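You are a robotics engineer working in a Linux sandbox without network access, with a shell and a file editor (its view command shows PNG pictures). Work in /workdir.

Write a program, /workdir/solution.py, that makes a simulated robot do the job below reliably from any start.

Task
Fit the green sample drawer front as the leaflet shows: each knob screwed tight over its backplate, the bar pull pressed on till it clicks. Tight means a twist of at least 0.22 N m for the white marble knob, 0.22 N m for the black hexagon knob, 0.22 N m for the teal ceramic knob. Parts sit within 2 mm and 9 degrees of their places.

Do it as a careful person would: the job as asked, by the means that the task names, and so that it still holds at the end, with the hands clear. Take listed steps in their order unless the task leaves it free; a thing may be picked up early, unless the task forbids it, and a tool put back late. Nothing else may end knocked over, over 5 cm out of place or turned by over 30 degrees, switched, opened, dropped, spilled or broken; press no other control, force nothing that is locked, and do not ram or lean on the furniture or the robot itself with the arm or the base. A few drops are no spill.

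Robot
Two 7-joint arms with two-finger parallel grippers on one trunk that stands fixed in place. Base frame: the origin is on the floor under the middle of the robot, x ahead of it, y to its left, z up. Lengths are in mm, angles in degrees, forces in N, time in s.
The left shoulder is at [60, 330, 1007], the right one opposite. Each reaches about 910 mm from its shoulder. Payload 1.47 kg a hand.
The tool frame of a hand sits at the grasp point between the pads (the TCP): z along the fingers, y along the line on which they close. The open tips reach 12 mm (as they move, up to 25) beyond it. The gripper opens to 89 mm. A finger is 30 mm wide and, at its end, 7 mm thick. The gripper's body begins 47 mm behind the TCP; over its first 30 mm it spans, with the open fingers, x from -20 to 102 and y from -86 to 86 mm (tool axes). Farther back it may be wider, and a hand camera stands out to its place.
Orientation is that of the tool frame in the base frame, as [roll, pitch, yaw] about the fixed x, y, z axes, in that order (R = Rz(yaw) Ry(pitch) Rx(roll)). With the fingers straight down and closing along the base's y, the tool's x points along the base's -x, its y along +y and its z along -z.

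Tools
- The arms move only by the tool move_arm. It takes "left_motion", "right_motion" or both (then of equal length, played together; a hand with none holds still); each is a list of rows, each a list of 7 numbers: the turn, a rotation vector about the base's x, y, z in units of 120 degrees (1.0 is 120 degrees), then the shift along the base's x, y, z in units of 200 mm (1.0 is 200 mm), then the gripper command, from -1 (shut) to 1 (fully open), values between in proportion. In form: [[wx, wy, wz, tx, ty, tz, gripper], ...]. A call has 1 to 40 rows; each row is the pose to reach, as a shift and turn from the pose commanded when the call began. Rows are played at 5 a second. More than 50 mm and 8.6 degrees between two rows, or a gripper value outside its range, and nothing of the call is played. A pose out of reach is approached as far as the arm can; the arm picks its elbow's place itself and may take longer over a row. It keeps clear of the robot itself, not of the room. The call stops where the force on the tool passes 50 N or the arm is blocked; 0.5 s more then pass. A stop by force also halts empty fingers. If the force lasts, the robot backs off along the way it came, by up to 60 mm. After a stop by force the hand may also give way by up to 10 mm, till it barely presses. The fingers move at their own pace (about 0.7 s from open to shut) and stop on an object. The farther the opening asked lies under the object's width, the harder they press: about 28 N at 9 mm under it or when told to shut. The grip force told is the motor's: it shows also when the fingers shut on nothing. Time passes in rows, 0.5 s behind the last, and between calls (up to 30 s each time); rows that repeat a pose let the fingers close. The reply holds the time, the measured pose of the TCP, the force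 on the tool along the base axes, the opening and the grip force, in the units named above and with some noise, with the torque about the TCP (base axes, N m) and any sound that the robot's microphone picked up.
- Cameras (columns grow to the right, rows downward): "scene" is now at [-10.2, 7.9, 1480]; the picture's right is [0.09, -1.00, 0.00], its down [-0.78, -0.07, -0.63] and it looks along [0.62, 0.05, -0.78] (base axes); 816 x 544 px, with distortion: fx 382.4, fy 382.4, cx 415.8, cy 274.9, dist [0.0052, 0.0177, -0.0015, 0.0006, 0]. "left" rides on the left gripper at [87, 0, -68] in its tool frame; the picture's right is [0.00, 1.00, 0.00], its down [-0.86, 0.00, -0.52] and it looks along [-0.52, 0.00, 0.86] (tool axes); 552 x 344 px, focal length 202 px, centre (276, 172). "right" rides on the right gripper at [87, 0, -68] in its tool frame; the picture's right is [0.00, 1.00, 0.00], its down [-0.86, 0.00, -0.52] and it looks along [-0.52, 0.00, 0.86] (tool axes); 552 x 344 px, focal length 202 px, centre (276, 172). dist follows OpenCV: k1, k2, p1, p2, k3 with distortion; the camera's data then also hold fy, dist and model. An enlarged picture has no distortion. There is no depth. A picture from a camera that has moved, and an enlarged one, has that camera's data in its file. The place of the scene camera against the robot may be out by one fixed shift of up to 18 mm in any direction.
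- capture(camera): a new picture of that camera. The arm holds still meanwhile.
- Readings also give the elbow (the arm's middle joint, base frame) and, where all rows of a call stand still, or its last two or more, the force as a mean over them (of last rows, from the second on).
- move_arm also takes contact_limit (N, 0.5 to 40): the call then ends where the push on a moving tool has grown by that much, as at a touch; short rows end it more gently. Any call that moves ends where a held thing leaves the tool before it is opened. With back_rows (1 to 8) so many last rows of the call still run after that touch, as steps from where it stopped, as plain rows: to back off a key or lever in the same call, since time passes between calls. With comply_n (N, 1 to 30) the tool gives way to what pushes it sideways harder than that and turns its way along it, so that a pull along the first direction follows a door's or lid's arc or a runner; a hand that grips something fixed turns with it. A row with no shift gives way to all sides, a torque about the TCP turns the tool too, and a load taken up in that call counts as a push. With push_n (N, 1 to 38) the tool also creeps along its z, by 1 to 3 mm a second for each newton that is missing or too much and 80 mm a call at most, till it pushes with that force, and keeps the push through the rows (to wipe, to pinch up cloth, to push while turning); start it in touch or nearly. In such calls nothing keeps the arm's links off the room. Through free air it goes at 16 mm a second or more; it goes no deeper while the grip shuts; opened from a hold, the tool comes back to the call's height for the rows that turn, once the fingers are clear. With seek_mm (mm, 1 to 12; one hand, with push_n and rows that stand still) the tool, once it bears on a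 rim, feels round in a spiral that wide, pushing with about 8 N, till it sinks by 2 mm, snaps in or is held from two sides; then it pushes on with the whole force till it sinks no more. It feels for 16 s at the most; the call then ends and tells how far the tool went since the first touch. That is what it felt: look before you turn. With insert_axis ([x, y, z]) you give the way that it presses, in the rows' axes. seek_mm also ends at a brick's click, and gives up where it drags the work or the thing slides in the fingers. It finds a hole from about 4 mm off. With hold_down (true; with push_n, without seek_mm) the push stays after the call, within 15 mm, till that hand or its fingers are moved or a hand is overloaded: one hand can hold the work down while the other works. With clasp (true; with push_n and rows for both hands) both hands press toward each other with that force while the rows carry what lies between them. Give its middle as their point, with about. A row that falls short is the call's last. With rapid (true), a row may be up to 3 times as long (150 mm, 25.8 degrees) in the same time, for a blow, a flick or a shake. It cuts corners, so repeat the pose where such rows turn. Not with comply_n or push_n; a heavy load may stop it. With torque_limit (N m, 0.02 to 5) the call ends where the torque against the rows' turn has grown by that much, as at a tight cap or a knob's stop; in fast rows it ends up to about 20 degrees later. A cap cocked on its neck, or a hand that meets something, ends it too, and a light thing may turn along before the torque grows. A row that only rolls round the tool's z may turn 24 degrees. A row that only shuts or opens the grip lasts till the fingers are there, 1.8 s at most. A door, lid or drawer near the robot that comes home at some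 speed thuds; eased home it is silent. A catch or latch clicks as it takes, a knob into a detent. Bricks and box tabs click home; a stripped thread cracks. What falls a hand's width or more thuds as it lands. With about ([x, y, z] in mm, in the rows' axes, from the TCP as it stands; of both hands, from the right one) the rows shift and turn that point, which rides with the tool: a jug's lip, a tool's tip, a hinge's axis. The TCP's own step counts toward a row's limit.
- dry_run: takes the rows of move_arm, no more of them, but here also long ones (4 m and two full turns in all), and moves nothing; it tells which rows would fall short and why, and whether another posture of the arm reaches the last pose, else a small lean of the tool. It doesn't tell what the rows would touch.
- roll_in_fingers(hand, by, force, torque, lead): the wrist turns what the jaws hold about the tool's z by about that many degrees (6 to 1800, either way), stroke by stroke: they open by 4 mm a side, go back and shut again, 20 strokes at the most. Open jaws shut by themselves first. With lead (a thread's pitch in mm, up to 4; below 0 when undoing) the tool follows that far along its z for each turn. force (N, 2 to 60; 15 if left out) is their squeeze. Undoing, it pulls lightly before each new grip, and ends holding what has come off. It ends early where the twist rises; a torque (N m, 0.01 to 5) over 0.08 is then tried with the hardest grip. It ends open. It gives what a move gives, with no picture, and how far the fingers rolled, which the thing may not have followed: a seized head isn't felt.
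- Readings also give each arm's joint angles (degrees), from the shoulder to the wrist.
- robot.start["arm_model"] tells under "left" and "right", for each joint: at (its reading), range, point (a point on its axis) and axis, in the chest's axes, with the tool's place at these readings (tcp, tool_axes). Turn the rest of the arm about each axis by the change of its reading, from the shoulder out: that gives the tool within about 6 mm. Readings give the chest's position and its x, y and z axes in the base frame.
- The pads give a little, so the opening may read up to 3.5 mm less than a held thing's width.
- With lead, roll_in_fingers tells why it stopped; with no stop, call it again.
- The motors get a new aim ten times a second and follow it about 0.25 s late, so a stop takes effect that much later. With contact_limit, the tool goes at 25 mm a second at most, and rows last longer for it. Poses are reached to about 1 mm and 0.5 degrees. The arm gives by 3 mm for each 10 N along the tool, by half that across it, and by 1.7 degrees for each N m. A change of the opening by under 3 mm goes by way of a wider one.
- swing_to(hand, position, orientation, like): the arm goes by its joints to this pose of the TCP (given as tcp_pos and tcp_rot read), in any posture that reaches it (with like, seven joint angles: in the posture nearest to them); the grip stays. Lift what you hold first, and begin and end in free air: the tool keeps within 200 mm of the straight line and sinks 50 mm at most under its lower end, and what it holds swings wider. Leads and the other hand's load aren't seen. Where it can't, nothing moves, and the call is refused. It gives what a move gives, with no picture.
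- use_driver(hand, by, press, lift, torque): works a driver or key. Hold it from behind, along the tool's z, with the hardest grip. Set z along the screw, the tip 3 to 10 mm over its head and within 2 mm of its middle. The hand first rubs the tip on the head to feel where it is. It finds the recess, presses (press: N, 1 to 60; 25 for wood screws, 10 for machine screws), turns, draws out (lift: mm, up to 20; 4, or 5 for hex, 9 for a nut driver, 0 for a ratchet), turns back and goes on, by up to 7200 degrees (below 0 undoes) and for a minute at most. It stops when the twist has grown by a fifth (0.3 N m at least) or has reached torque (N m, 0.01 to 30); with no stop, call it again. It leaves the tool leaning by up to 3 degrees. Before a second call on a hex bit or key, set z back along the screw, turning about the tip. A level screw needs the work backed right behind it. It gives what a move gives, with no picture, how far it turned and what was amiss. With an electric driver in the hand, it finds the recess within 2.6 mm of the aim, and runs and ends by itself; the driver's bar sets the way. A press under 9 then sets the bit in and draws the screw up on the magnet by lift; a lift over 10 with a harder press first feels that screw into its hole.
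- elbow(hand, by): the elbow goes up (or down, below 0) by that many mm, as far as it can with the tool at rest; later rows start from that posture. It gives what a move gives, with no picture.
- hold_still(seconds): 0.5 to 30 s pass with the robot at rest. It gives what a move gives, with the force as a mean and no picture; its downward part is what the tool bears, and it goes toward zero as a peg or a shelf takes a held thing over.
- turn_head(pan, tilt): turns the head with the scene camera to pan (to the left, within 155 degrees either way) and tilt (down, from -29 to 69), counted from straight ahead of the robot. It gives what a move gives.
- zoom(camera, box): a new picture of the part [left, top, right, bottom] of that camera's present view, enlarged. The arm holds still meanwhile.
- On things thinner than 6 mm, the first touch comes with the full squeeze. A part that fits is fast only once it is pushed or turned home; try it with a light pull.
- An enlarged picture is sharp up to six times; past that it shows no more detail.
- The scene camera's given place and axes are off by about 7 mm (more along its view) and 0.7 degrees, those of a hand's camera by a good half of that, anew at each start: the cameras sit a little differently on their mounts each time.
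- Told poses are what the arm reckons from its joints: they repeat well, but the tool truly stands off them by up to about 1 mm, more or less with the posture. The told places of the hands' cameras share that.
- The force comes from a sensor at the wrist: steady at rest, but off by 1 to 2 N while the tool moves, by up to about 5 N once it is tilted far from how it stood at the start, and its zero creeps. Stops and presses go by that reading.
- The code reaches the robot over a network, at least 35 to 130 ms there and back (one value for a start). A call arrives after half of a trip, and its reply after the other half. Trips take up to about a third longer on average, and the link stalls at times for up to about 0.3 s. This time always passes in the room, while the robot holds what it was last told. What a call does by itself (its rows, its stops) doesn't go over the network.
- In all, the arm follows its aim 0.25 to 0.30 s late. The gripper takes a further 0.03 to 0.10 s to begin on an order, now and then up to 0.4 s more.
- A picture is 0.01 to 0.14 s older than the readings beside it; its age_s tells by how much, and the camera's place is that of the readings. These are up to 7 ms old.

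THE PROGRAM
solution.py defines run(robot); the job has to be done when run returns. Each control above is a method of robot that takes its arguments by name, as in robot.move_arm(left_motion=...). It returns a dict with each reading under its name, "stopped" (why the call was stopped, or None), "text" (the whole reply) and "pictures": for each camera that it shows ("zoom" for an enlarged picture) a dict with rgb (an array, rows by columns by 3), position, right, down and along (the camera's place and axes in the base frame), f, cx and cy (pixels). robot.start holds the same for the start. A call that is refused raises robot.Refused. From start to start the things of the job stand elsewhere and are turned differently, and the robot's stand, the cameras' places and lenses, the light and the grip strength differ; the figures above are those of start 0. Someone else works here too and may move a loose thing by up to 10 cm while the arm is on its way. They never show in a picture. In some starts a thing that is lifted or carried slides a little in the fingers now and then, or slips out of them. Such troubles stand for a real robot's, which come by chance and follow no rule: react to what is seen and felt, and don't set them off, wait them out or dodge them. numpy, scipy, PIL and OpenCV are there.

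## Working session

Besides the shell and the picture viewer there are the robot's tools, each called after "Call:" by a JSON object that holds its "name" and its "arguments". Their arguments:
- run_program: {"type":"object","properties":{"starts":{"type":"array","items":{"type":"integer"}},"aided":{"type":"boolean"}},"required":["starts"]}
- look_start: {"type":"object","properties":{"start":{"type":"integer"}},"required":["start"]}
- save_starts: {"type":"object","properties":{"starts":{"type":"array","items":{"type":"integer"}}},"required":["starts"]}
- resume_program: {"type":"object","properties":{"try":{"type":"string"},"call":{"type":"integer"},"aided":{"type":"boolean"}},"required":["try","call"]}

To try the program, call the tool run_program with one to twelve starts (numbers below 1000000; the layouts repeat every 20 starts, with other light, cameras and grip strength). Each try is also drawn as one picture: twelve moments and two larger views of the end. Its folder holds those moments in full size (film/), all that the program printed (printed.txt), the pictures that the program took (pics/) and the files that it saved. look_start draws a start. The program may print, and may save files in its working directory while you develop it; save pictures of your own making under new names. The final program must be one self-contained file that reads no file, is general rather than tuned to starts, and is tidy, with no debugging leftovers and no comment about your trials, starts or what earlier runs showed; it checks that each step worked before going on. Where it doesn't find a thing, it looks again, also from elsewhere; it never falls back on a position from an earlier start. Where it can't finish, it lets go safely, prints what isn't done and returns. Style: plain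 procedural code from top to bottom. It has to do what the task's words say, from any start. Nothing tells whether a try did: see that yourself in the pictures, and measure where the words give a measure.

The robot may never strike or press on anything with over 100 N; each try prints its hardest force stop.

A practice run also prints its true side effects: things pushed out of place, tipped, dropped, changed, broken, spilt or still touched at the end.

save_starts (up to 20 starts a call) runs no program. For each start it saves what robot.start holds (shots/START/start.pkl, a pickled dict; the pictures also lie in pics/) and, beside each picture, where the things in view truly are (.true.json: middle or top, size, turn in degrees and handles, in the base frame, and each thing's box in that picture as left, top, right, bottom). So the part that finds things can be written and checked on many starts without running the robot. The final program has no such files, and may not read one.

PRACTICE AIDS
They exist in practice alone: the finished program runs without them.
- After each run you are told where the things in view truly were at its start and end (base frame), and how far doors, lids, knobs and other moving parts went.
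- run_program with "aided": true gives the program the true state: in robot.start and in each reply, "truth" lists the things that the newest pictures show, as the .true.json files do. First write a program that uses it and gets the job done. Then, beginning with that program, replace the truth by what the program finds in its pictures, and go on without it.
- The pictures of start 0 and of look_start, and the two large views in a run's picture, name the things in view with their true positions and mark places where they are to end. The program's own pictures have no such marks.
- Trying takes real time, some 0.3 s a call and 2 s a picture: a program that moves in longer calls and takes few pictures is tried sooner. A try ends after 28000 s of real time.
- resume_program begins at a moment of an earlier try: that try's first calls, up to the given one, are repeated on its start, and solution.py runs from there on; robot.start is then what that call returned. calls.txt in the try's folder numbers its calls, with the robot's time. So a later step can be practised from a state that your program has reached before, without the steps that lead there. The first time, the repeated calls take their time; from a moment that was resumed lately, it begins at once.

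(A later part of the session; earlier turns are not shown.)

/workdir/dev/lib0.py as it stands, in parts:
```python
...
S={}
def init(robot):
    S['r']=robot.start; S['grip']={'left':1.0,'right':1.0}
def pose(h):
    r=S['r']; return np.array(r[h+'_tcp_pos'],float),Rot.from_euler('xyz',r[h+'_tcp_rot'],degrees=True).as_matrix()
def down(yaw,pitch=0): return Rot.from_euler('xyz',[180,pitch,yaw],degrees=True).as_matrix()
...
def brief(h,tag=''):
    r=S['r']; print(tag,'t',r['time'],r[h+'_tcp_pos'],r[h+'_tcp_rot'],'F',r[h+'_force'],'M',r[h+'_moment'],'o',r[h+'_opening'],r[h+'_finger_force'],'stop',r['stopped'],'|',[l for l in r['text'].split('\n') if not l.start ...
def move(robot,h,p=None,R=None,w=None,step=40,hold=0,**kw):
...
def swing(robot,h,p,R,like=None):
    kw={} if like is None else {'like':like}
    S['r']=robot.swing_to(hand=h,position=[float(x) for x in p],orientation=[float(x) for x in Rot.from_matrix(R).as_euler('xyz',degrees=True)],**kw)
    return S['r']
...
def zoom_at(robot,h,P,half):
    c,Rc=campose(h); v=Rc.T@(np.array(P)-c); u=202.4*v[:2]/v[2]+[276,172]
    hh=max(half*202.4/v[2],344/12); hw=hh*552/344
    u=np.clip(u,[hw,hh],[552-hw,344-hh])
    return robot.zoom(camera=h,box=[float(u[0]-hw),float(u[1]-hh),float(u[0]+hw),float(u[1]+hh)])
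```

```bash
cd /workdir; cut -c1-260 runs/003_start1/printed.txt | sed -n '2,90p' | grep -v -e '^right_' -e '^chest'; ls runs/003_start1/pics | grep png | tr '\n' ' '
```

```text
time: 3.5
left_tcp_pos: [449.9, 330.1, 950.1]
left_tcp_rot: [-179.9, -0.1, 0.0]
left_force: [-0.2, -0.6, 0.3]
left_moment: [0.07, -0.02, 0.0]
left_opening: 88.8
left_finger_force: 0.1
left_joint angles: [-0.7, -14.2, 0.7, 134.7, 0.1, 59.4, 0.0]
left_elbow: [39.0, 329.1, 1303.8]
head pan, tilt: [2.5, 50.6] []
time: 6.8
left_tcp_pos: [449.9, 330.1, 950.1]
left_tcp_rot: [179.8, -0.1, 0.1]
left_force: [-0.2, 0.0, 0.1]
left_moment: [0.0, -0.03, 0.0]
left_opening: 88.8
left_finger_force: 0.1
left_joint angles: [-0.6, -14.2, 0.5, 134.7, 0.4, 59.4, -0.3]
left_elbow: [39.0, 329.1, 1303.8]
head pan, tilt: [2.5, 50.6]
time: 8.7
left_tcp_pos: [399.4, 199.6, 799.5]
left_tcp_rot: [-179.9, 0.3, 0.1]
left_force: [-0.1, -0.1, 0.1]
left_moment: [0.01, 0.01, 0.01]
left_opening: 88.8
left_finger_force: 0.0
left_joint angles: [8.0, -1.2, 13.0, 150.3, 0.6, 31.1, 20.7]
left_elbow: [103.0, 312.0, 1300.9]
left joints allow a turn about the tool's z of: [190.0, -150.0]
head pan, tilt: [2.5, 50.6] []
above 89 t 10.1 [400.5, 200.2, 772.6] [180.0, -0.3, -0.4] F [0.0, -0.1, 0.0] M [0.01, 0.01, 0.0] o 88.8 0.1 stop None | ["left joints allow a turn about the tool's z of: [200.0, -150.0]"]
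touch t 13.2 [400.8, 200.5, 752.1] [180.0, -0.3, -0.4] F [0.1, -0.2, 0.1] M [0.02, 0.02, 0.01] o 88.8 0.1 stop stopped in row 12 (left hand): the force on the tool changed by as much as was asked; the commanded pose now lies on the row's line, as far along as 
above 70 t 15.5 [400.1, 199.7, 772.0] [-180.0, 0.2, 0.1] F [0.0, -0.1, 0.1] M [0.02, 0.0, 0.0] o 70.0 0.0 stop None | ["left joints allow a turn about the tool's z of: [200.0, -150.0]"]
touch t 17.9 [400.3, 200.0, 758.6] [-180.0, 0.2, 0.1] F [0.0, -0.2, 0.6] M [0.04, 0.0, 0.0] o 70.0 0.2 stop stopped in row 9 (left hand): the force on the tool changed by as much as was asked; the commanded pose now lies on the row's line, as far along as the 
above 55 t 20.2 [400.4, 200.0, 772.2] [-180.0, 0.2, 0.1] F [-0.1, -0.1, 0.0] M [0.0, -0.01, 0.0] o 54.8 0.1 stop None | ["left joints allow a turn about the tool's z of: [200.0, -150.0]"]
touch t 22.3 [400.7, 199.6, 762.1] [-180.0, 0.1, 0.1] F [-0.2, -0.2, 0.5] M [0.04, 0.02, 0.01] o 54.8 0.2 stop stopped in row 7 (left hand): the force on the tool changed by as much as was asked; the commanded pose now lies on the row's line, as far along as t
above 45 t 24.6 [399.6, 200.7, 771.5] [-180.0, 0.2, 0.1] F [-0.1, -0.1, 0.1] M [0.01, -0.01, 0.01] o 44.8 0.1 stop None | ["left joints allow a turn about the tool's z of: [200.0, -150.0]"]
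touch t 26.4 [399.4, 199.8, 763.5] [-180.0, 0.1, 0.1] F [0.1, 0.0, 0.5] M [0.03, -0.02, -0.01] o 44.8 0.2 stop stopped in row 6 (left hand): the force on the tool changed by as much as was asked; the commanded pose now lies on the row's line, as far along as t
above 35 t 28.7 [400.4, 200.0, 771.5] [180.0, -0.3, 0.1] F [-0.1, 0.1, 0.1] M [-0.02, -0.01, -0.01] o 34.8 0.1 stop None | ["left joints allow a turn about the tool's z of: [200.0, -150.0]"]
touch t 30.4 [400.5, 199.8, 764.6] [180.0, -0.3, 0.1] F [0.1, 0.0, 0.4] M [0.02, -0.02, 0.0] o 34.8 0.0 stop stopped in row 6 (left hand): the force on the tool changed by as much as was asked; the commanded pose now lies on the row's line, as far along as the
above 25 t 32.7 [400.4, 200.6, 771.5] [180.0, 0.1, -0.4] F [0.0, -0.2, 0.2] M [0.03, 0.01, 0.01] o 24.8 0.1 stop None | ["left joints allow a turn about the tool's z of: [200.0, -150.0]"]
touch t 34.4 [400.3, 199.4, 765.0] [180.0, 0.1, -0.4] F [0.0, -0.2, 0.2] M [0.03, 0.01, 0.0] o 24.8 0.0 stop stopped in row 6 (left hand): the force on the tool changed by as much as was asked; the commanded pose now lies on the row's line, as far along as the
above 15 t 36.7 [400.2, 199.4, 772.6] [-180.0, 0.1, 0.1] F [-0.1, 0.0, 0.0] M [0.02, 0.0, 0.0] o 14.8 0.1 stop None | ["left joints allow a turn about the tool's z of: [200.0, -150.0]"]
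touch t 38.4 [400.3, 199.8, 765.3] [-180.0, 0.1, 0.1] F [0.0, -0.1, 0.1] M [0.02, 0.01, -0.01] o 14.8 0.1 stop stopped in row 6 (left hand): the force on the tool changed by as much as was asked; the commanded pose now lies on the row's line, as far along as t
above 0 t 40.7 [400.1, 199.9, 772.5] [-180.0, 0.1, 0.1] F [0.1, 0.0, 0.0] M [0.01, 0.03, -0.01] o 0.0 17.1 stop None | ["left joints allow a turn about the tool's z of: [200.0, -150.0]"]
touch t 42.5 [399.7, 199.8, 764.2] [-180.0, 0.1, 0.1] F [-0.1, -0.2, 0.2] M [0.04, 0.0, 0.0] o 0.0 18.4 stop stopped in row 6 (left hand): the force on the tool changed by as much as was asked; the commanded pose now lies on the row's line, as far along as the
look t 47.6 [648.2, 115.3, 815.5] [-179.6, 0.2, -0.3] F [0.1, -0.2, 0.0] M [0.03, 0.02, 0.0] o 88.8 0.1 stop None | ["left joints allow a turn about the tool's z of: [220.0, -180.0]"]
look t 51.5 [647.1, 115.1, 814.6] [179.9, 0.0, -89.9] F [0.1, -0.1, -0.4] M [0.03, 0.03, 0.0] o 88.8 0.1 stop None | ["left joints allow a turn about the tool's z of: [130.0, -270.0]"]
look t 56.9 [646.6, 114.9, 815.4] [179.9, 0.0, 90.2] F [0.3, -0.3, 0.1] M [0.04, 0.05, -0.01] o 88.8 0.1 stop None | ["left joints allow a turn about the tool's z of: [310.0, -90.0]"]
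look t 60.1 [569.8, 47.6, 814.2] [180.0, -0.1, -0.1] F [0.1, -0.2, -0.5] M [0.02, 0.03, -0.01] o 88.8 0.0 stop None | ["left joints allow a turn about the tool's z of: [230.0, -180.0]"]
look t 63.2 [569.7, 48.6, 815.3] [179.9, 0.2, 90.2] F [0.0, -0.1, 0.0] M [0.01, 0.01, -0.01] o 88.8 0.1 stop None | ["left joints allow a turn about the tool's z of: [320.0, -90.0]"]
look t 66.5 [660.4, 252.6, 814.7] [-179.9, -0.1, -0.4] F [0.2, -0.2, 0.1] M [0.02, 0.04, 0.0] o 88.8 0.0 stop None | ["left joints allow a turn about the tool's z of: [210.0, -200.0]"]
look t 69.6 [660.2, 252.8, 815.2] [-179.9, 0.1, -89.8] F [0.3, -0.3, 0.1] M [0.02, 0.04, 0.0] o 88.8 0.1 stop None | ["left joints allow a turn about the tool's z of: [120.0, -280.0]"]
look t 72.8 [660.8, 324.2, 814.9] [179.8, 0.1, 0.0] F [0.2, -0.2, 0.0] M [0.05, 0.03, -0.01] o 88.8 0.1 stop None | ["left joints allow a turn about the tool's z of: [200.0, -200.0]"]
look t 74.0 [653.8, 403.0, 815.2] [-180.0, -0.4, 0.0] F [0.1, 0.1, -0.1] M [0.0, 0.02, 0.0] o 88.8 0.0 stop None | ["left joints allow a turn about the tool's z of: [200.0, -210.0]"]
look t 78.9 [631.9, -367.7, 811.1] [179.8, 0.0, 0.1] F [0.0, -0.1, 0.2] M [0.02, 0.01, 0.01] o 88.8 0.1 stop None | ["right joints allow a turn about the tool's z of: [210.0, -200.0]"]
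look t 81.0 [569.4, -460.5, 808.2] [-179.7, 0.0, -0.1] F [-0.1, -0.2, -0.1] M [0.03, -0.01, 0.02] o 88.8 0.0 stop None | ["right joints allow a turn about the tool's z of: [230.0, -200.0]"]
look t 83.5 [661.7, -298.1, 811.1] [179.8, 0.0, -0.1] F [0.0, 0.0, 0.0] M [0.01, 0.01, 0.01] o 88.8 0.1 stop None | ["right joints allow a turn about the tool's z of: [200.0, -210.0]"]
000_left.png 000_right.png 000_scene.png 036_scene.png 038_zoom.png 041_zoom.png 044_zoom.png 046_zoom.png 049_zoom.png 051_zoom.png 054_zoom.png 056_zoom.png 058_zoom.png 059_left.png 063_zoom.png 065_zoom.png 068_zoom.png 070_zoom.png 
```

```bash
cd /workdir; cat > dev/mont.py <<'E'
import sys
from PIL import Image, ImageDraw
def mont(files,out,cols=3,w=552):
    ims=[Image.open(f).convert('RGB') for f in files]
    ims=[i.resize((w,int(i.height*w/i.width))) for i in ims]
    h=max(i.height for i in ims)
    W=Image.new('RGB',(cols*w,h*((len(ims)+cols-1)//cols)))
    for j,i in enumerate(ims):
        ImageDraw.Draw(i).text((3,3),'/'.join(files[j].split('/')[-3:]),fill=(255,0,255))
        W.paste(i,((j%cols)*w,(j//cols)*h))
    W.save(out)
if __name__=='__main__':
    mont(sys.argv[4:],sys.argv[1],int(sys.argv[2]),int(sys.argv[3]))
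E
cd runs/003_start1/pics; python3 /workdir/dev/mont.py /tmp/a.png 3 552 038_zoom.png 041_zoom.png 044_zoom.png 046_zoom.png 049_zoom.png 059_left.png 051_zoom.png 054_zoom.png 056_zoom.png 058_zoom.png 063_zoom.png 065_zoom.png 068_zoom.png 070_zoom.png; cat 038_zoom.json; python3 -c "
from PIL import Image; print(Image.open('038_zoom.png').size)"; grep touch ../printed.txt | head -1
```

```text
{"position": [734.8, 113.3, 882.4], "right": [-0.0056, -1.0, -0.008], "down": [-0.8545, 0.0005, 0.5193], "along": [-0.5193, 0.0097, -0.8545], "f": 1213.3, "cx": 270.6, "cy": 55.1, "age_s": 0.048}(552, 344)
touch t 13.2 [400.8, 200.5, 752.1] [180.0, -0.3, -0.4] F [0.1, -0.2, 0.1] M [0.02, 0.02, 0.01] o 88.8 0.1 stop stopped in row 12 (left hand): the force on the tool changed by as much as was asked; the commanded pose now lies on the row's line, as far along as the tool got | ["left joints allow a turn about the tool's z of: [240.0, -160.0]", "stopped in row 12 (left hand): the force on the tool changed by as much as was asked; the commanded pose now lies on the row's line, as far along as the tool got"]
```

View /tmp/a.png

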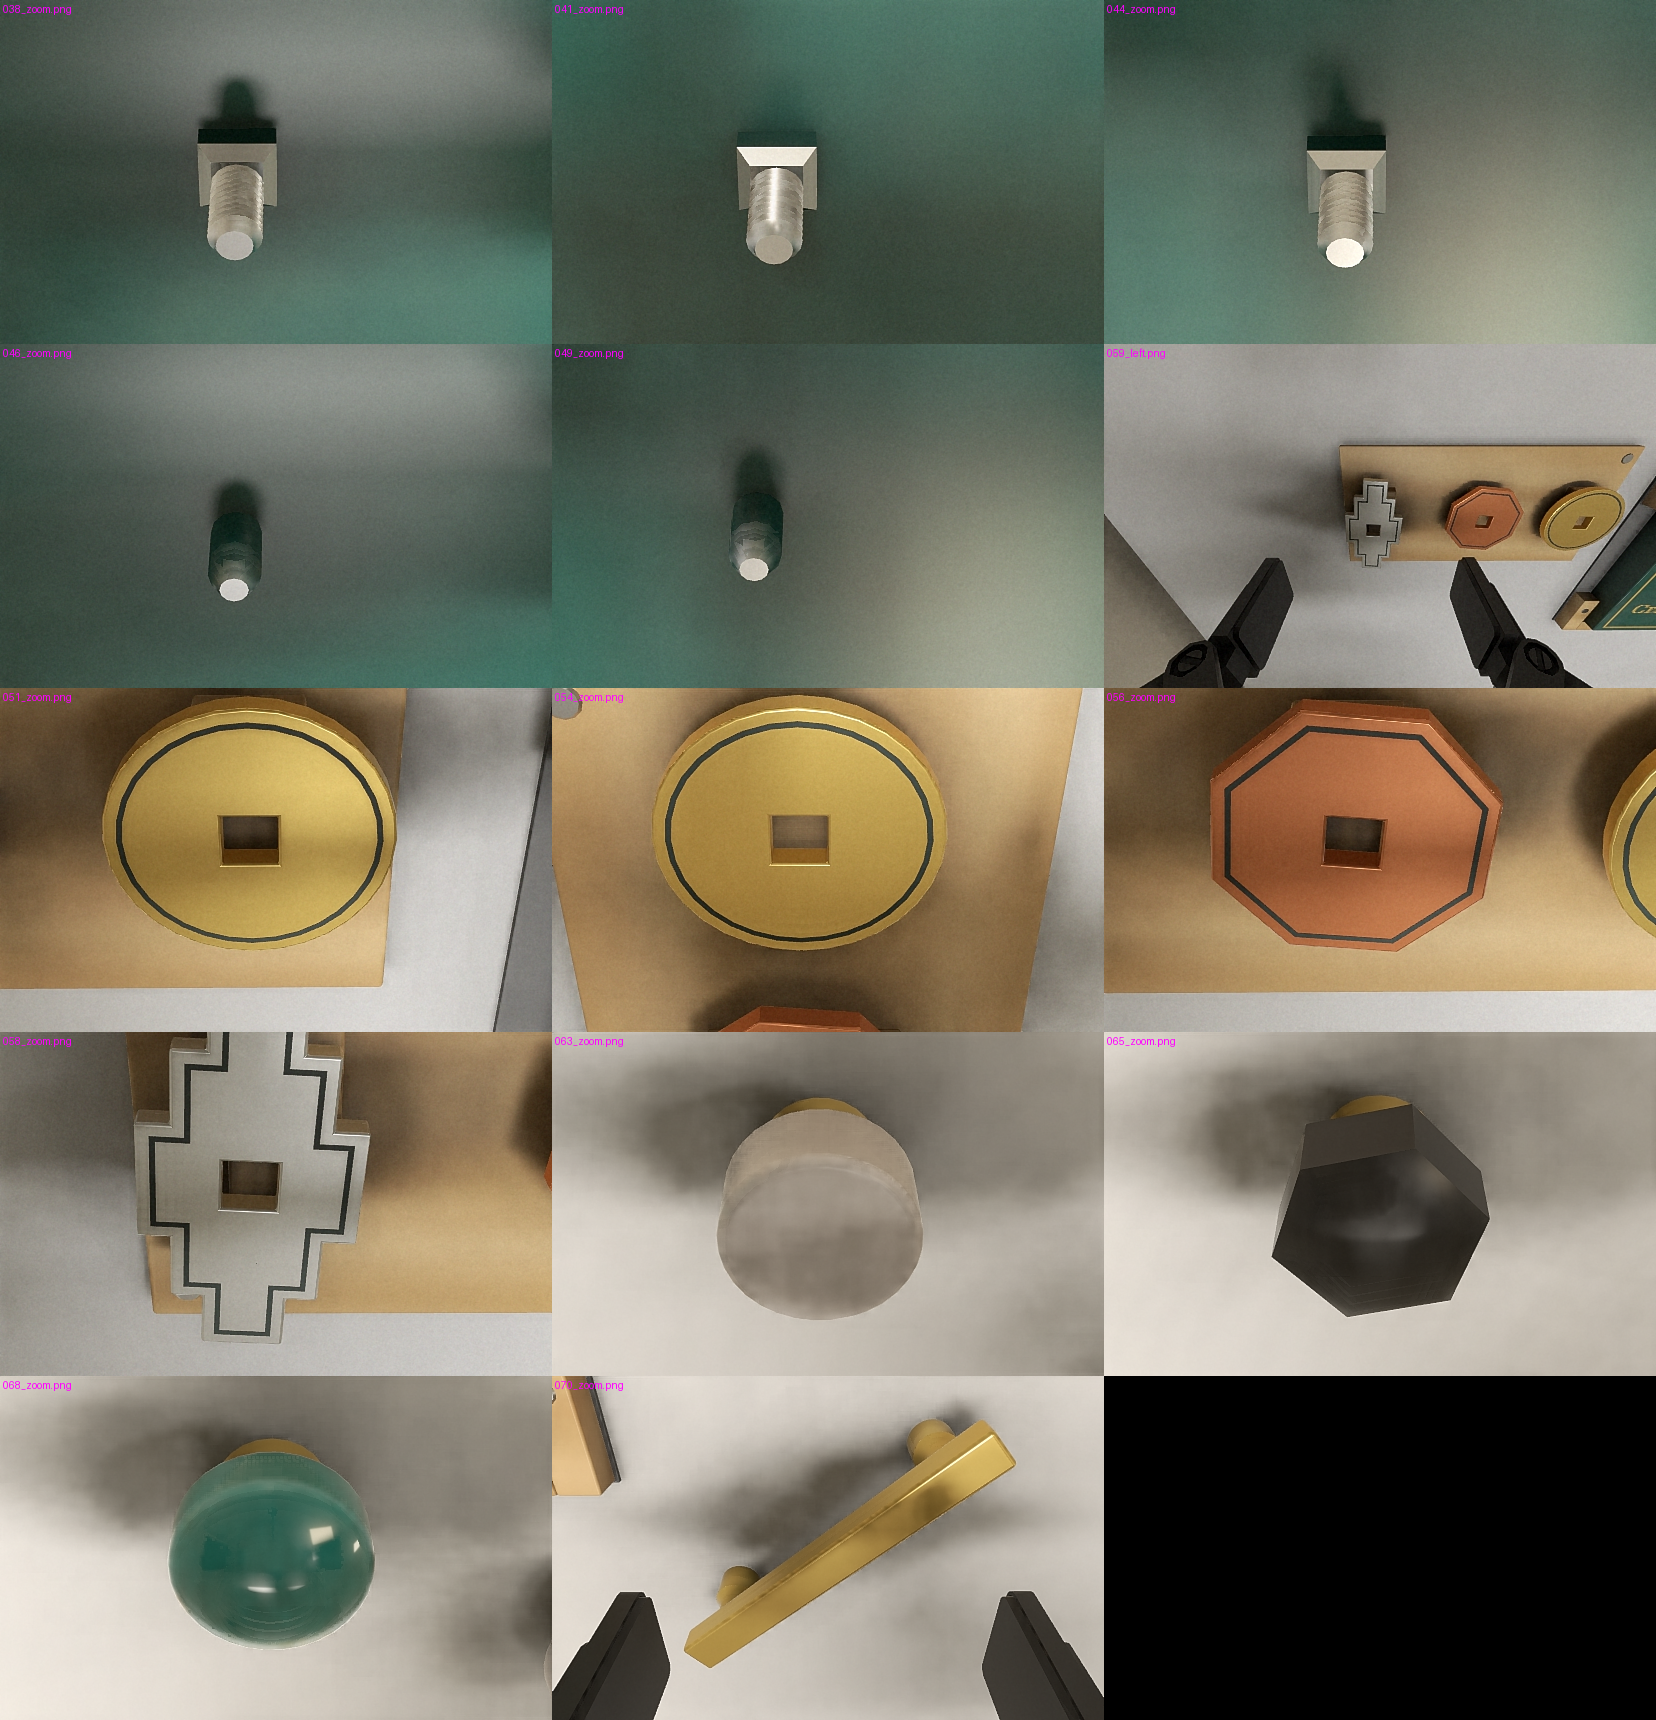

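```bash
cd /workdir; cat > dev/e2.py <<'E'
def aim(h,robot,P,dist,yaw,elev):
    # put the camera at dist from P, looking at it from the elevation elev, on the side yaw
    R=down(yaw,0)@Rot.from_euler('y',-(58.9-elev),degrees=True).as_matrix()
    a=np.radians(31.1); along=R@np.array([-np.sin(a),0,np.cos(a)])
    c=np.array(P,float)-along*dist
    move(robot,h,c-R@[87,0,-68],R); brief(h,'aim')
def run(robot):
    init(robot)
    r=swing(robot,'left',[450,330,950],down(0),like=[0,0,0,120,0,60,0])
    r=swing(robot,'right',[450,-400,950],down(0),like=[0,0,0,120,0,60,0])
    for yaw,P in ((0,[560,0,900]),(0,[560,0,830]),(-70,[615,60,880]),(90,[615,0,880]),(130,[615,0,880])):
        move(robot,'left',P,down(yaw)); brief('left'); robot.capture(camera='left')
    # side views
    for P,yaw in (([647,115,768],90),([570,48,768],120)):
        aim('left',robot,P,170,yaw,25); zoom_at(robot,'left',P,10)
    move(robot,'left',[560,200,900],down(0))
    for P in ([660,253,760],[661,324,760],[654,403,760]):
        move(robot,'left',[P[0]-50,P[1],830],down(0)); zoom_at(robot,'left',P,42)
    for P,yaw in (([496,-272,756],-139),([632,-368,756],-90),([569,-461,756],-100),([662,-297,756],-130)):
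        move(robot,'right',[P[0],P[1],900],down(yaw))
        aim('right',robot,P,190,yaw,22); zoom_at(robot,'right',P,10 if P[0]>500 else 45)
    move(robot,'right',[450,-272,850],down(41));zoom_at(robot,'right',[496,-272,770],60)
E
cat dev/lib0.py dev/e2.py > solution.py
```

```text
(no output)
```

Call:
{"name": "run_program", "arguments": {"starts": [1], "aided": true}}

```text
start 1: the program ran to its end; ended at 54 s after 37 calls; force stops 0; side effects: none; picture: runs/004_start1/film.png
truly, at the start (base frame, mm): round brass backplate middle [660.0, 253.0, 757.0], turned -90.0 degrees; stepped nickel backplate middle [654.0, 403.0, 757.0], turned -93.0 degrees; copper octagon backplate middle [661.0, 324.0, 757.0], turned -95.0 degrees; white marble knob middle [632.0, -368.0, 755.0], turned -128.0 degrees; black hexagon knob middle [569.0, -461.0, 756.0], turned 12.0 degrees; teal ceramic knob middle [662.0, -297.0, 756.0], turned -61.0 degrees; brass bar pull middle [496.0, -272.0, 756.0], turned 131.0 degrees
truly, at the end (base frame, mm): round brass backplate middle [660.0, 253.0, 757.0], turned -90.0 degrees; stepped nickel backplate middle [654.0, 403.0, 757.0], turned -93.0 degrees; copper octagon backplate middle [661.0, 324.0, 757.0], turned -95.0 degrees; white marble knob middle [632.0, -368.0, 755.0], turned -128.0 degrees; black hexagon knob middle [569.0, -461.0, 756.0], turned 12.0 degrees; teal ceramic knob middle [662.0, -297.0, 756.0], turned -61.0 degrees; brass bar pull middle [496.0, -272.0, 756.0], turned 131.0 degrees; sample drawer front middle [615.0, 0.0, 761.0], turned -90.0 degrees
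 t 9.3 [560.9, 0.3, 900.0] [179.9, -0.1, 0.2] F [0.3, -0.1, 0.2] M [0.04, 0.05, -0.01] o 88.8 0.0 stop None | ["left joints allow a turn about the tool's z of: [240.0, -150.0]"]
 t 10.4 [559.3, -0.6, 830.5] [179.8, -0.2, 0.1] F [0.3, 0.0, 0.1] M [-0.02, 0.02, 0.0] o 88.8 0.0 stop None | ["left joints allow a turn about the tool's z of: [240.0, -170.0]"]
 t 12.9 [614.4, 60.5, 879.1] [-179.8, 0.0, -70.5] F [-0.2, -0.4, 0.1] M [0.06, -0.01, 0.01] o 88.8 0.0 stop None | ["left joints allow a turn about the tool's z of: [160.0, -230.0]"]
 t 17.9 [615.2, -0.8, 880.0] [179.9, 0.3, 90.2] F [0.1, -0.2, 0.0] M [0.03, 0.02, 0.0] o 88.8 0.0 stop None | ["left joints allow a turn about the tool's z of: [320.0, -60.0]"]
 t 19.6 [615.0, 0.8, 879.9] [179.9, -0.1, 130.4] F [0.1, 0.3, -0.1] M [-0.03, 0.0, 0.0] o 88.8 0.1 stop None | ["left joints allow a turn about the tool's z of: [360.0, -20.0]"]
aim t 21.9 [647.0, 158.8, 832.1] [179.8, 33.9, 89.3] F [0.1, 0.4, -0.4] M [-0.02, 0.04, 0.04] o 88.8 0.0 stop None | ["left joints allow a turn about the tool's z of: [300.0, -110.0]"]
aim t 23.7 [547.1, 86.2, 831.7] [-179.8, 33.8, 120.4] F [0.0, 0.0, -0.3] M [0.02, -0.01, 0.05] o 88.8 0.0 stop None | ["left joints allow a turn about the tool's z of: [360.0, -90.0]"]
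aim t 37.1 [446.6, -315.5, 825.6] [-179.7, 37.0, -138.7] F [0.5, 0.0, 0.1] M [0.0, 0.07, 0.03] o 88.8 0.1 stop None | ["right joints allow a turn about the tool's z of: [110.0, -230.0]"]
aim t 41.5 [631.9, -433.5, 824.7] [180.0, 36.6, -89.8] F [0.3, -0.7, -0.3] M [0.1, 0.05, 0.04] o 88.8 0.1 stop None | ["right joints allow a turn about the tool's z of: [130.0, -270.0]"]
aim t 45.0 [557.7, -525.5, 825.7] [-179.9, 36.8, -99.9] F [0.4, 0.0, 0.0] M [-0.01, 0.06, 0.04] o 88.8 0.1 stop None | ["right joints allow a turn about the tool's z of: [140.0, -280.0]"]
aim t 48.9 [620.2, -347.5, 825.7] [179.9, 36.9, -129.9] F [0.5, 1.0, 0.5] M [-0.13, 0.1, -0.01] o 88.8 0.1 stop None | ["right joints allow a turn about the tool's z of: [110.0, -330.0]"]
```

```bash
cd /workdir/runs/004_start1/pics; python3 /workdir/dev/mont.py /tmp/a.png 3 552 $(ls *.png | grep -v ^000)
```

```text
(no output)
```

View /tmp/a.png

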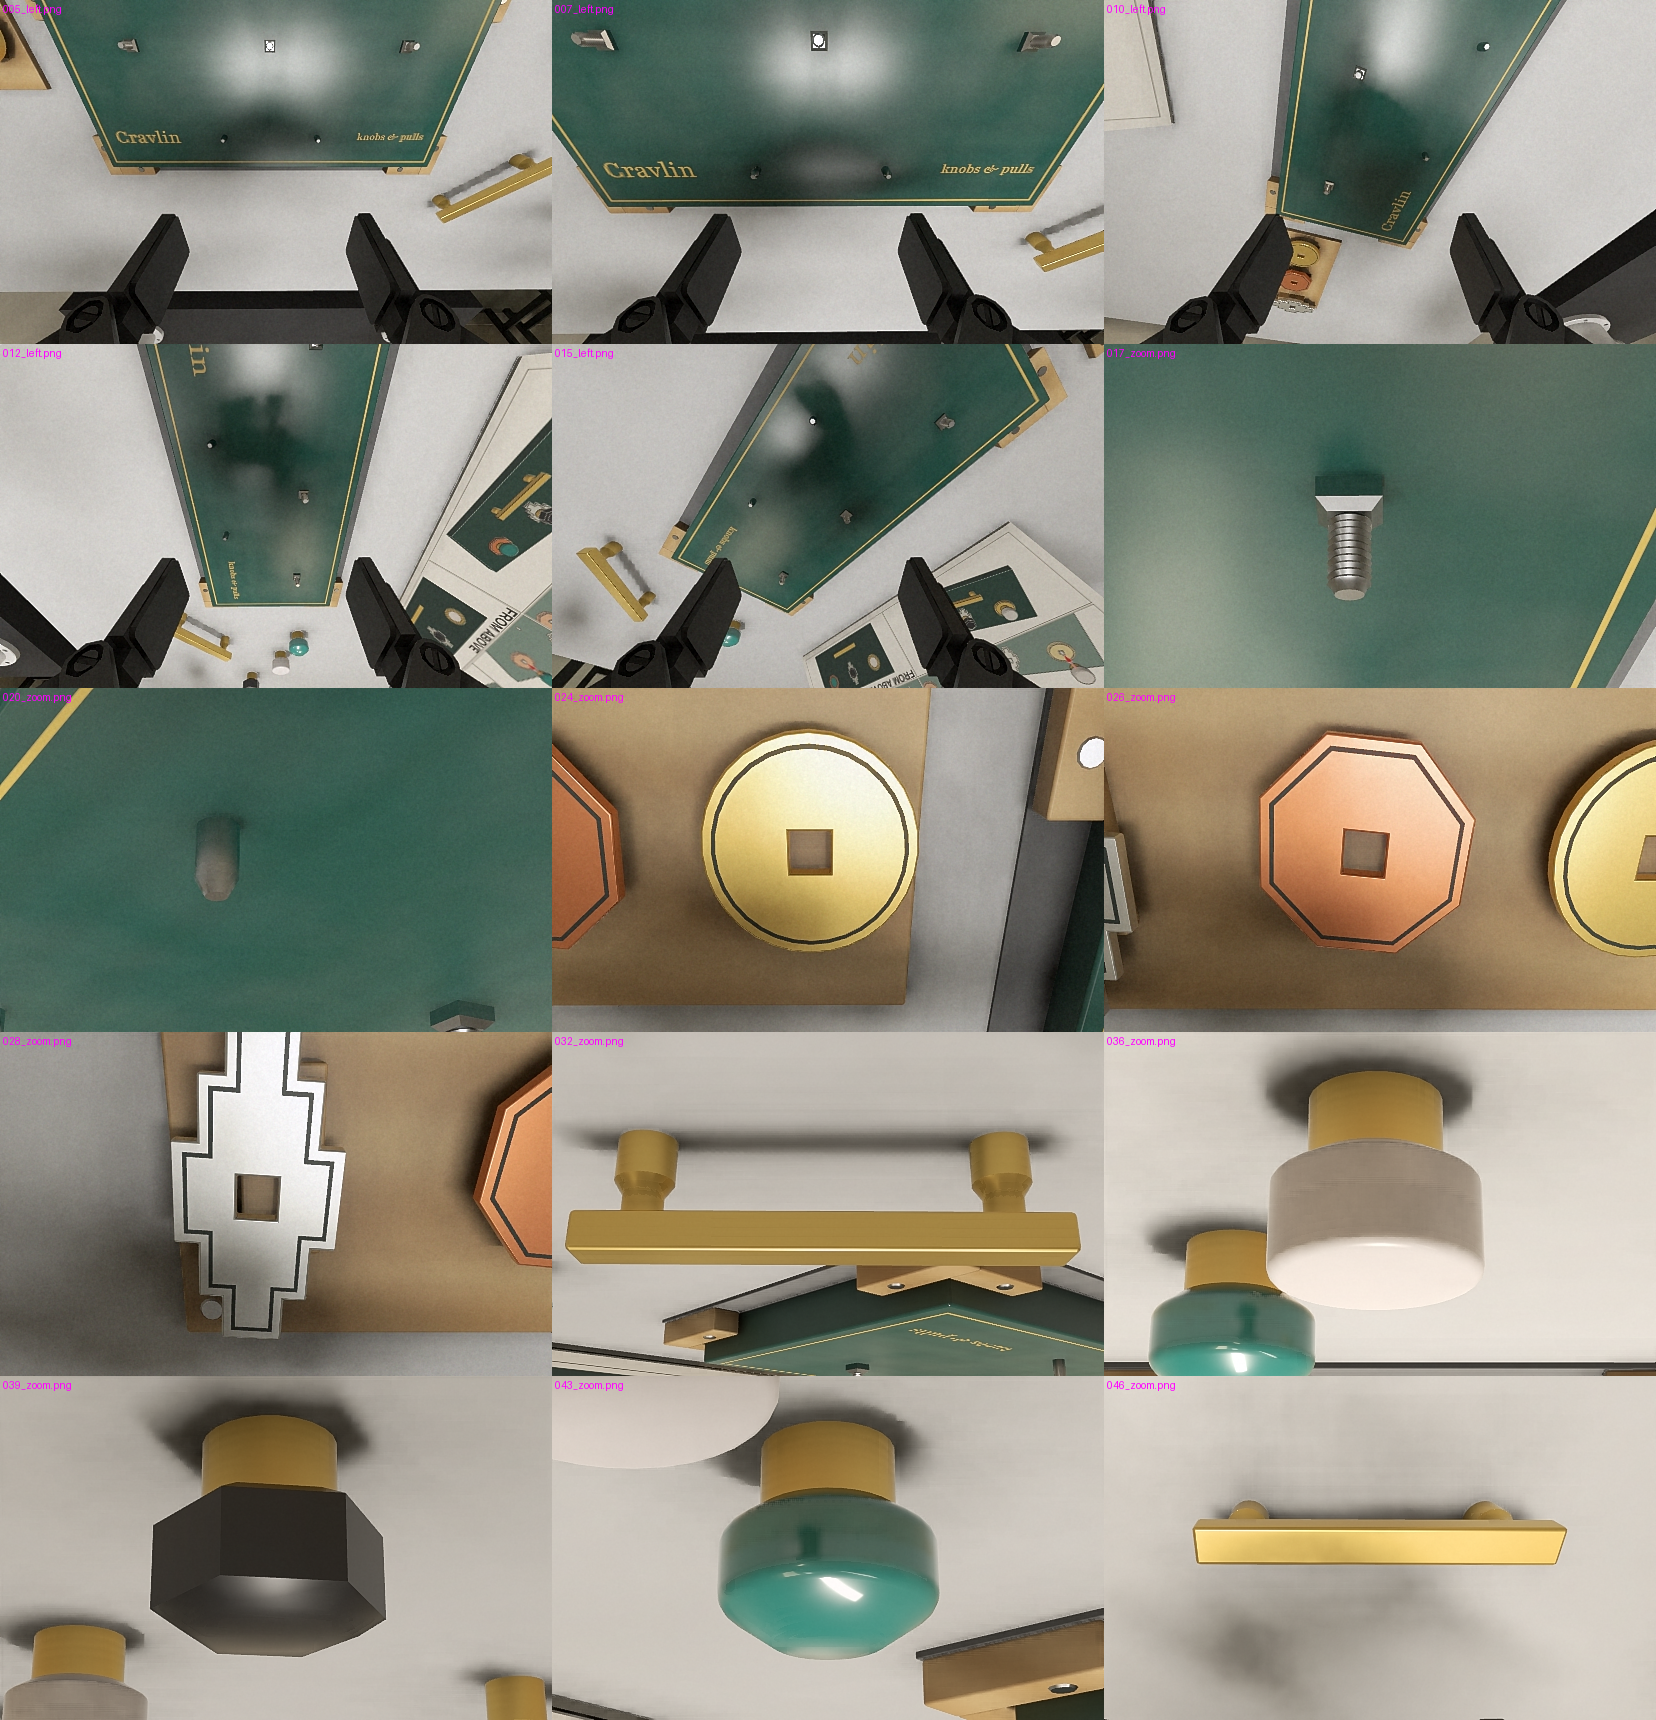

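```bash
cd /workdir; cat > dev/v0.py <<'E'
import numpy as np, json, cv2, glob
from scipy.spatial.transform import Rotation as Rot
from scipy.optimize import least_squares
from scipy import ndimage as ndi
np.set_printoptions(precision=2,suppress=True,linewidth=160)
def load(f):
    d=json.load(open(f[:-4]+'.json')); d['rgb']=cv2.imread(f)[...,::-1].copy(); return d
def cam(p,fix=np.zeros(6)):
    R=np.array([p['right'],p['down'],p['along']],float).T
    R=Rot.from_matrix(R).as_matrix()
    return dict(c=np.array(p['position'])+R@fix[:3],R=R@Rot.from_rotvec(np.radians(fix[3:])).as_matrix(),f=p['f'],pp=np.array([p['cx'],p['cy']])-0.5,rgb=p['rgb'])
def proj(C,P):
    v=(np.asarray(P,float)-C['c'])@C['R']; return C['f']*v[...,:2]/v[...,2:]+C['pp']
def ray(C,uv):
    uv=np.asarray(uv,float); return np.concatenate([(uv-C['pp'])/C['f'],np.ones(uv.shape[:-1]+(1,))],-1)@C['R'].T
def onplane(C,uv,z):
    d=ray(C,uv); return C['c']+d*((z-C['c'][2])/d[...,2:])
def samp(img,uv):
    return ndi.map_coordinates(img,[uv[...,1],uv[...,0]],order=1,mode='nearest')
def rect(C,cx,cy,z,half,s):
    g=np.arange(-half,half+1e-6,1/s); X,Y=np.meshgrid(cx-g,cy-g,indexing='ij')
    uv=proj(C,np.stack([X,Y,X*0+z],-1)).astype(np.float32)
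    return cv2.remap(C['rgb'],uv[...,0],uv[...,1],cv2.INTER_CUBIC)
E
cat > dev/cal1.py <<'E'
from v0 import *
pics=[load(f) for f in sorted(glob.glob('/workdir/runs/004_start1/pics/0*_left.png'))[1:]]
def border(x):
    a,b=x[10],x[11]
    t=np.linspace(-.96,.96,60)
    P=np.r_[np.c_[t*0+a,t*b],np.c_[t*0-a,t*b],np.c_[t*a,t*0+b][::2],np.c_[t*a,t*0-b][::2]]
    T=np.r_[np.tile([0,1,0],(120,1)),np.tile([1,0,0],(60,1))]
    R=Rot.from_euler('z',x[9],degrees=True).as_matrix()
    return np.c_[P,P[:,0]*0]@R.T+x[6:9],T@R.T
x=np.r_[np.zeros(6),615,0,760,0,78,173.]
for rad in (10,5,3,2,2):
    obs=[]
    for p in pics:
        C=cam(p,x[:6]); P,T=border(x); uv=proj(C,P); t=proj(C,P+T)-uv; n=t[:,::-1]*[1,-1]; n/=np.linalg.norm(n,axis=1)[:,None]
        im=p['rgb'].astype(float); Y=im[...,0]-0.5*im[...,2]
        Y=ndi.gaussian_filter(Y,0.9)-ndi.gaussian_filter(Y,2.5)
        s=np.arange(-rad,rad+.01,.1); v=samp(Y,uv[:,None]+s[None,:,None]*n[:,None]); k=v.argmax(1)
        ok=(v.max(1)>12)&(k>0)&(k<len(s)-1)&(uv>4).all(1)&(uv<[548,340]).all(1)
        obs.append((ok,uv+s[k,None]*n,n))
    def f(x):
        P,_=border(x)
        return np.concatenate([((proj(cam(p,x[:6]),P)-q)*n).sum(1)[ok] for p,(ok,q,n) in zip(pics,obs)])
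    r=least_squares(f,x,loss='soft_l1',f_scale=.3); x=r.x; print(x,len(r.fun),np.std(r.fun),np.median(abs(r.fun)))
np.save('/tmp/fixL.npy',x)
print(np.sqrt(np.diag(np.linalg.inv(r.jac.T@r.jac)))*.2)
E
cd dev; python3 cal1.py
```

```text
[  3.31  59.   -95.73  -0.1    0.74  -0.56 614.87  -1.04 877.96   0.75  77.74 172.78] 556 1.7576823393503607 0.1648476087707258
[  3.87  37.47 -58.83  -0.01   0.47  -0.16 614.74  -1.11 835.78   0.27  77.4  172.33] 566 0.9131433434129774 0.16929981122746934
[  4.17   1.26   0.33  -0.13   0.4   -0.14 614.9   -1.12 766.27   0.23  77.58 172.58] 550 0.2303880342008602 0.16410670676663366
[  4.22  -7.02  13.91  -0.14   0.41  -0.18 614.95  -1.13 750.27   0.28  77.64 172.7 ] 550 0.23229946230036022 0.17018105334495287
[  4.24  -9.43  17.84  -0.14   0.4   -0.17 614.96  -1.14 745.61   0.27  77.67 172.76] 552 0.2322587790431321 0.19279730042703253
[ 0.17  8.44 14.02  0.02  0.06  0.08  0.04  0.05 16.41  0.1   0.05  0.11]
```

```bash
cd /workdir/dev; sed -i 's/for p,(ok,q,n) in zip(pics,obs)\])/for p,(ok,q,n) in zip(pics,obs)]+[[(x[8]-759.5)*100]])/' cal1.py; python3 cal1.py | tail -2
cat > m1.py <<'E'
from v0 import *
x=np.load('/tmp/fixL.npy'); fix=x[:6]
Rb=Rot.from_euler('z',x[9],degrees=True).as_matrix()
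def tri(obs):
    A=np.zeros((3,3));b=np.zeros(3)
    for C,uv in obs:
        d=ray(C,uv);d/=np.linalg.norm(d);M=np.eye(3)-np.outer(d,d);A+=M;b+=M@C['c']
    P=np.linalg.solve(A,b); print(P,'board',(P-x[6:9])@Rb,[ (proj(C,P)-uv).round(1) for C,uv in obs])
L=lambda r,n:cam(load(glob.glob(f'/workdir/runs/{r}_start1/pics/{n}_*.png')[0]),fix)
tri([(L('003','038'),(234.5,245)),(L('003','041'),(222,249.5)),(L('003','044'),(241,253)),(L('004','017'),(245.5,250))])
tri([(L('003','046'),(234,246)),(L('003','049'),(202,225))])
for n in ('005','007'):
    C=L('004',n)
    im=C['rgb'].astype(float).sum(2)
    for P in ([647,0,779],[647,115,779],[647,-115,779],[570,48,772],[570,-48,772]): print(n,P,proj(C,P))
ims=[]
for n,P in (('024',(660,253)),('026',(661,324)),('028',(654,403))):
    I=rect(L('004',n),*P,760,42,6)
    ims.append(I)
I=np.hstack(ims)
cv2.imwrite('/tmp/a.png',I[...,::-1])
# scene homography
p=load('/workdir/runs/002_start1/pics/008_zoom.png'); C=cam(p)
I=rect(C,615,0,759.5,200,4)[380:1220]; cv2.imwrite('/tmp/b.png',I[...,::-1])
E
python3 m1.py
```

```text
[  4.12  -2.28   5.99  -0.14   0.44  -0.21 614.95  -1.12 759.5    0.32  77.65 172.7 ] 553 0.22981228855445268 0.19367755592883318
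[0.11 0.07 0.11 0.02 0.04 0.07 0.04 0.04 0.   0.08 0.04 0.1 ]
[647.85 113.53 775.81] board [ 33.55 114.46  16.31] [array([-2.6,  4.2]), array([-7.1, -1.3]), array([-3. ,  4.5]), array([-0.8, -4.4])]
[566.84  46.39 770.43] board [-47.84  47.78  10.93] [array([-1.3, -1.9]), array([-1.5,  1.7])]
005 [647, 0, 779] [267.35  46.1 ]
005 [647, 115, 779] [115.15  44.53]
005 [647, -115, 779] [417.37  47.65]
005 [570, 48, 772] [219.78 137.58]
005 [570, -48, 772] [316.99 138.16]
007 [647, 0, 779] [263.62  41.51]
007 [647, 115, 779] [12.82 38.96]
007 [647, -115, 779] [508.03  43.99]
007 [570, 48, 772] [196.77 173.97]
007 [570, -48, 772] [335.73 174.42]
```

View /tmp/a.png

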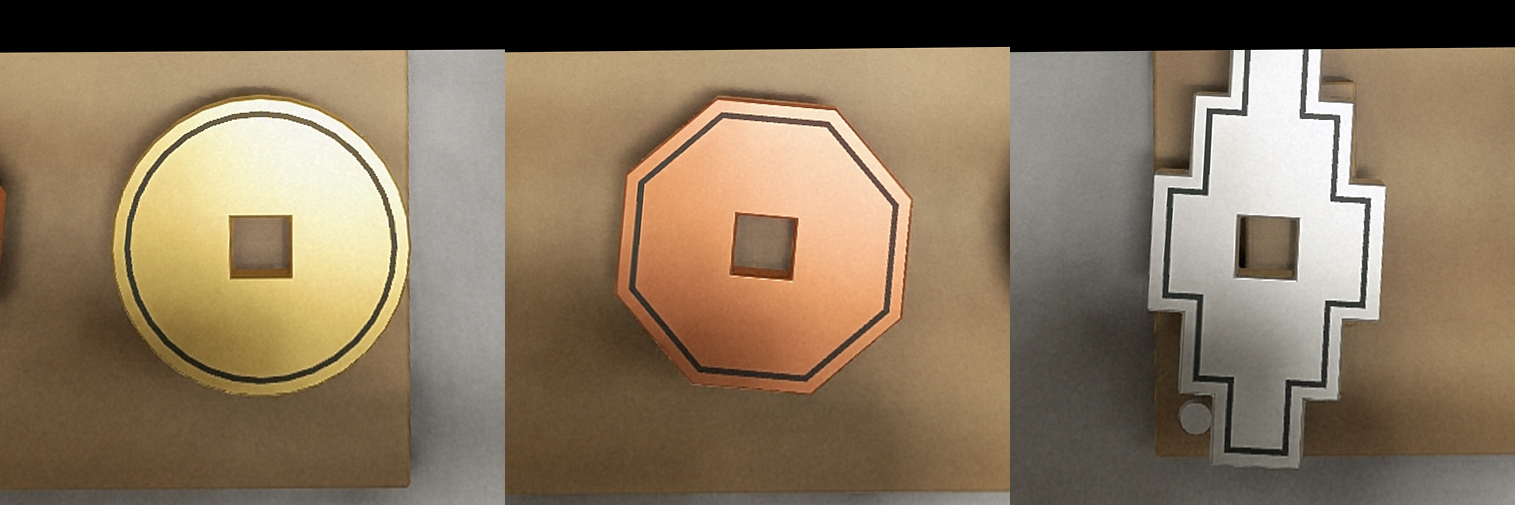

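View /tmp/b.png

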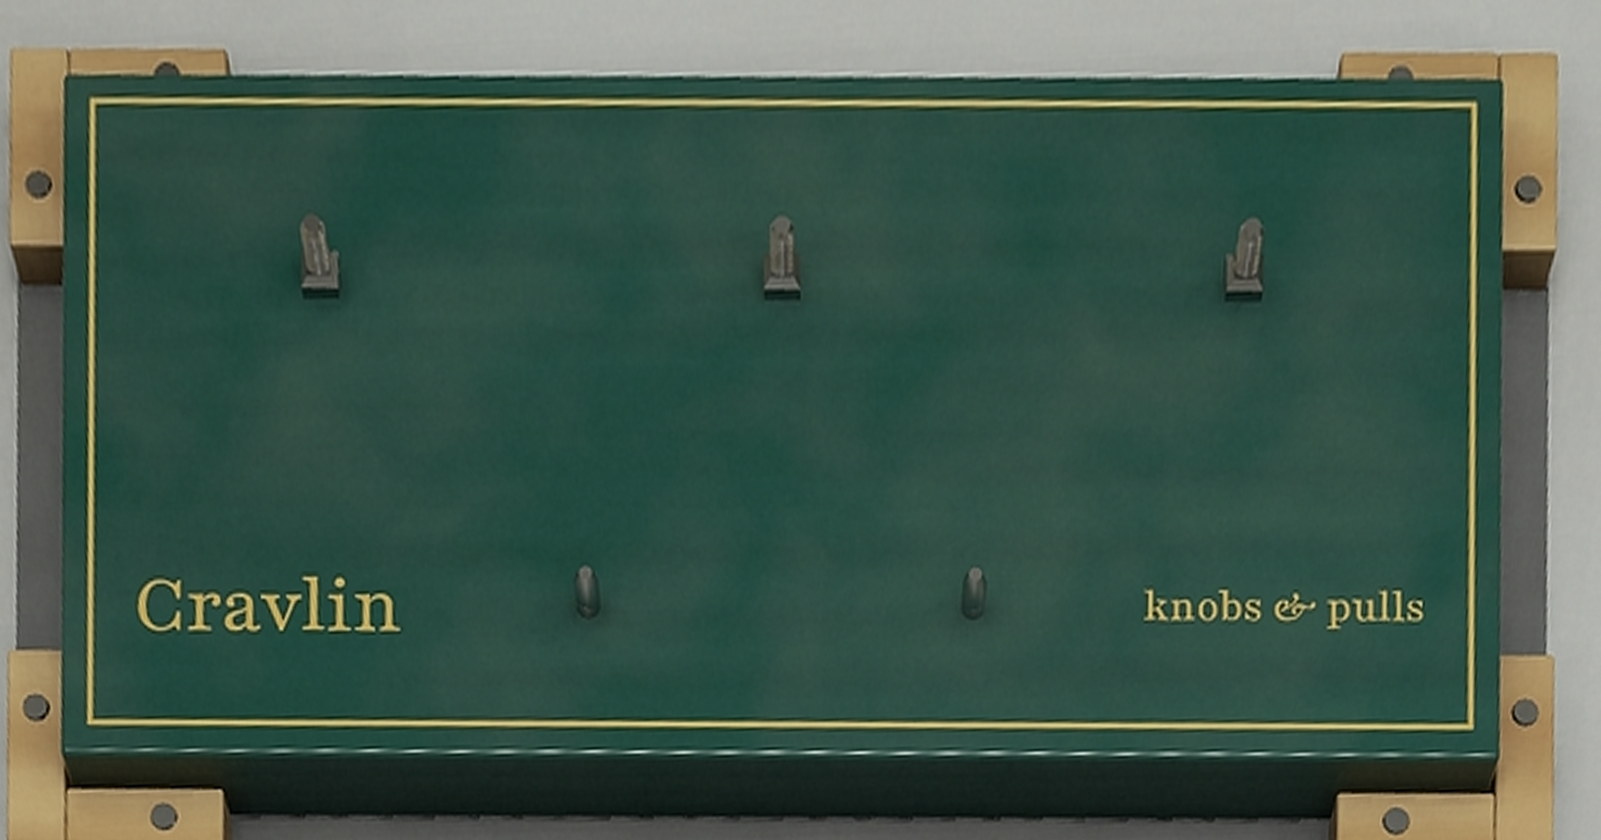

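```bash
cd /workdir; cat > dev/e3.py <<'E'
def run(robot):
    init(robot)
    r=swing(robot,'left',[600,200,850],down(0),like=[0,0,0,120,0,60,0])
    def t(rows,**kw):
        p0,R0=pose('left')
        S['r']=robot.move_arm(left_motion=[[*(np.array(r[3:])/120).tolist(),*(np.array(r[:3])/200).tolist(),1.0] for r in rows],**kw)
        p,R=pose('left'); print(np.array(rows[-1]),len(rows),kw,'->',p-p0,np.degrees(Rot.from_matrix(R@R0.T).as_rotvec()))
    for k in range(3): t([[0,0,0,0,0,0]])
    for d in (.1,.1,.1,.2,.2,.3,.3,.4,.5,.7,1,1.3,2,5,10,10):
        t([[d,-d,0,0,0,d/2]])
    for d in (.1,.2,.3,.5):
        t([[d,-d,0,0,0,d/2]]*3)
    for k in range(4): t([[0,0,-5,0,0,0]])
    for k in range(3): t([[0,0,-5,0,0,0]],contact_limit=5)
    for k in range(3): t([[.3,.3,-5,0,0,0]],contact_limit=5)
    for k in range(3): t([[0,0,30,0,0,0]])
    for k in range(2):
        S['r']=robot.hold_still(seconds=1); brief('left')
    move(robot,'left',[615,60,795],down(0),w=35,hold=2)
    move(robot,'left',[615,60,775],step=2,contact_limit=3); brief('left','touch')
    move(robot,'left',[615,60,795]);move(robot,'left',[615,60,775],step=1,contact_limit=2); brief('left','touch')
    move(robot,'left',[615,60,820]);move(robot,'left',[490,60,820]);move(robot,'left',[490,60,770]);move(robot,'left',[490,60,750],step=2,contact_limit=3); brief('left','touch')
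    move(robot,'left',[490,60,820])
E
cat dev/lib0.py dev/e3.py > solution.py
```

```text
(no output)
```

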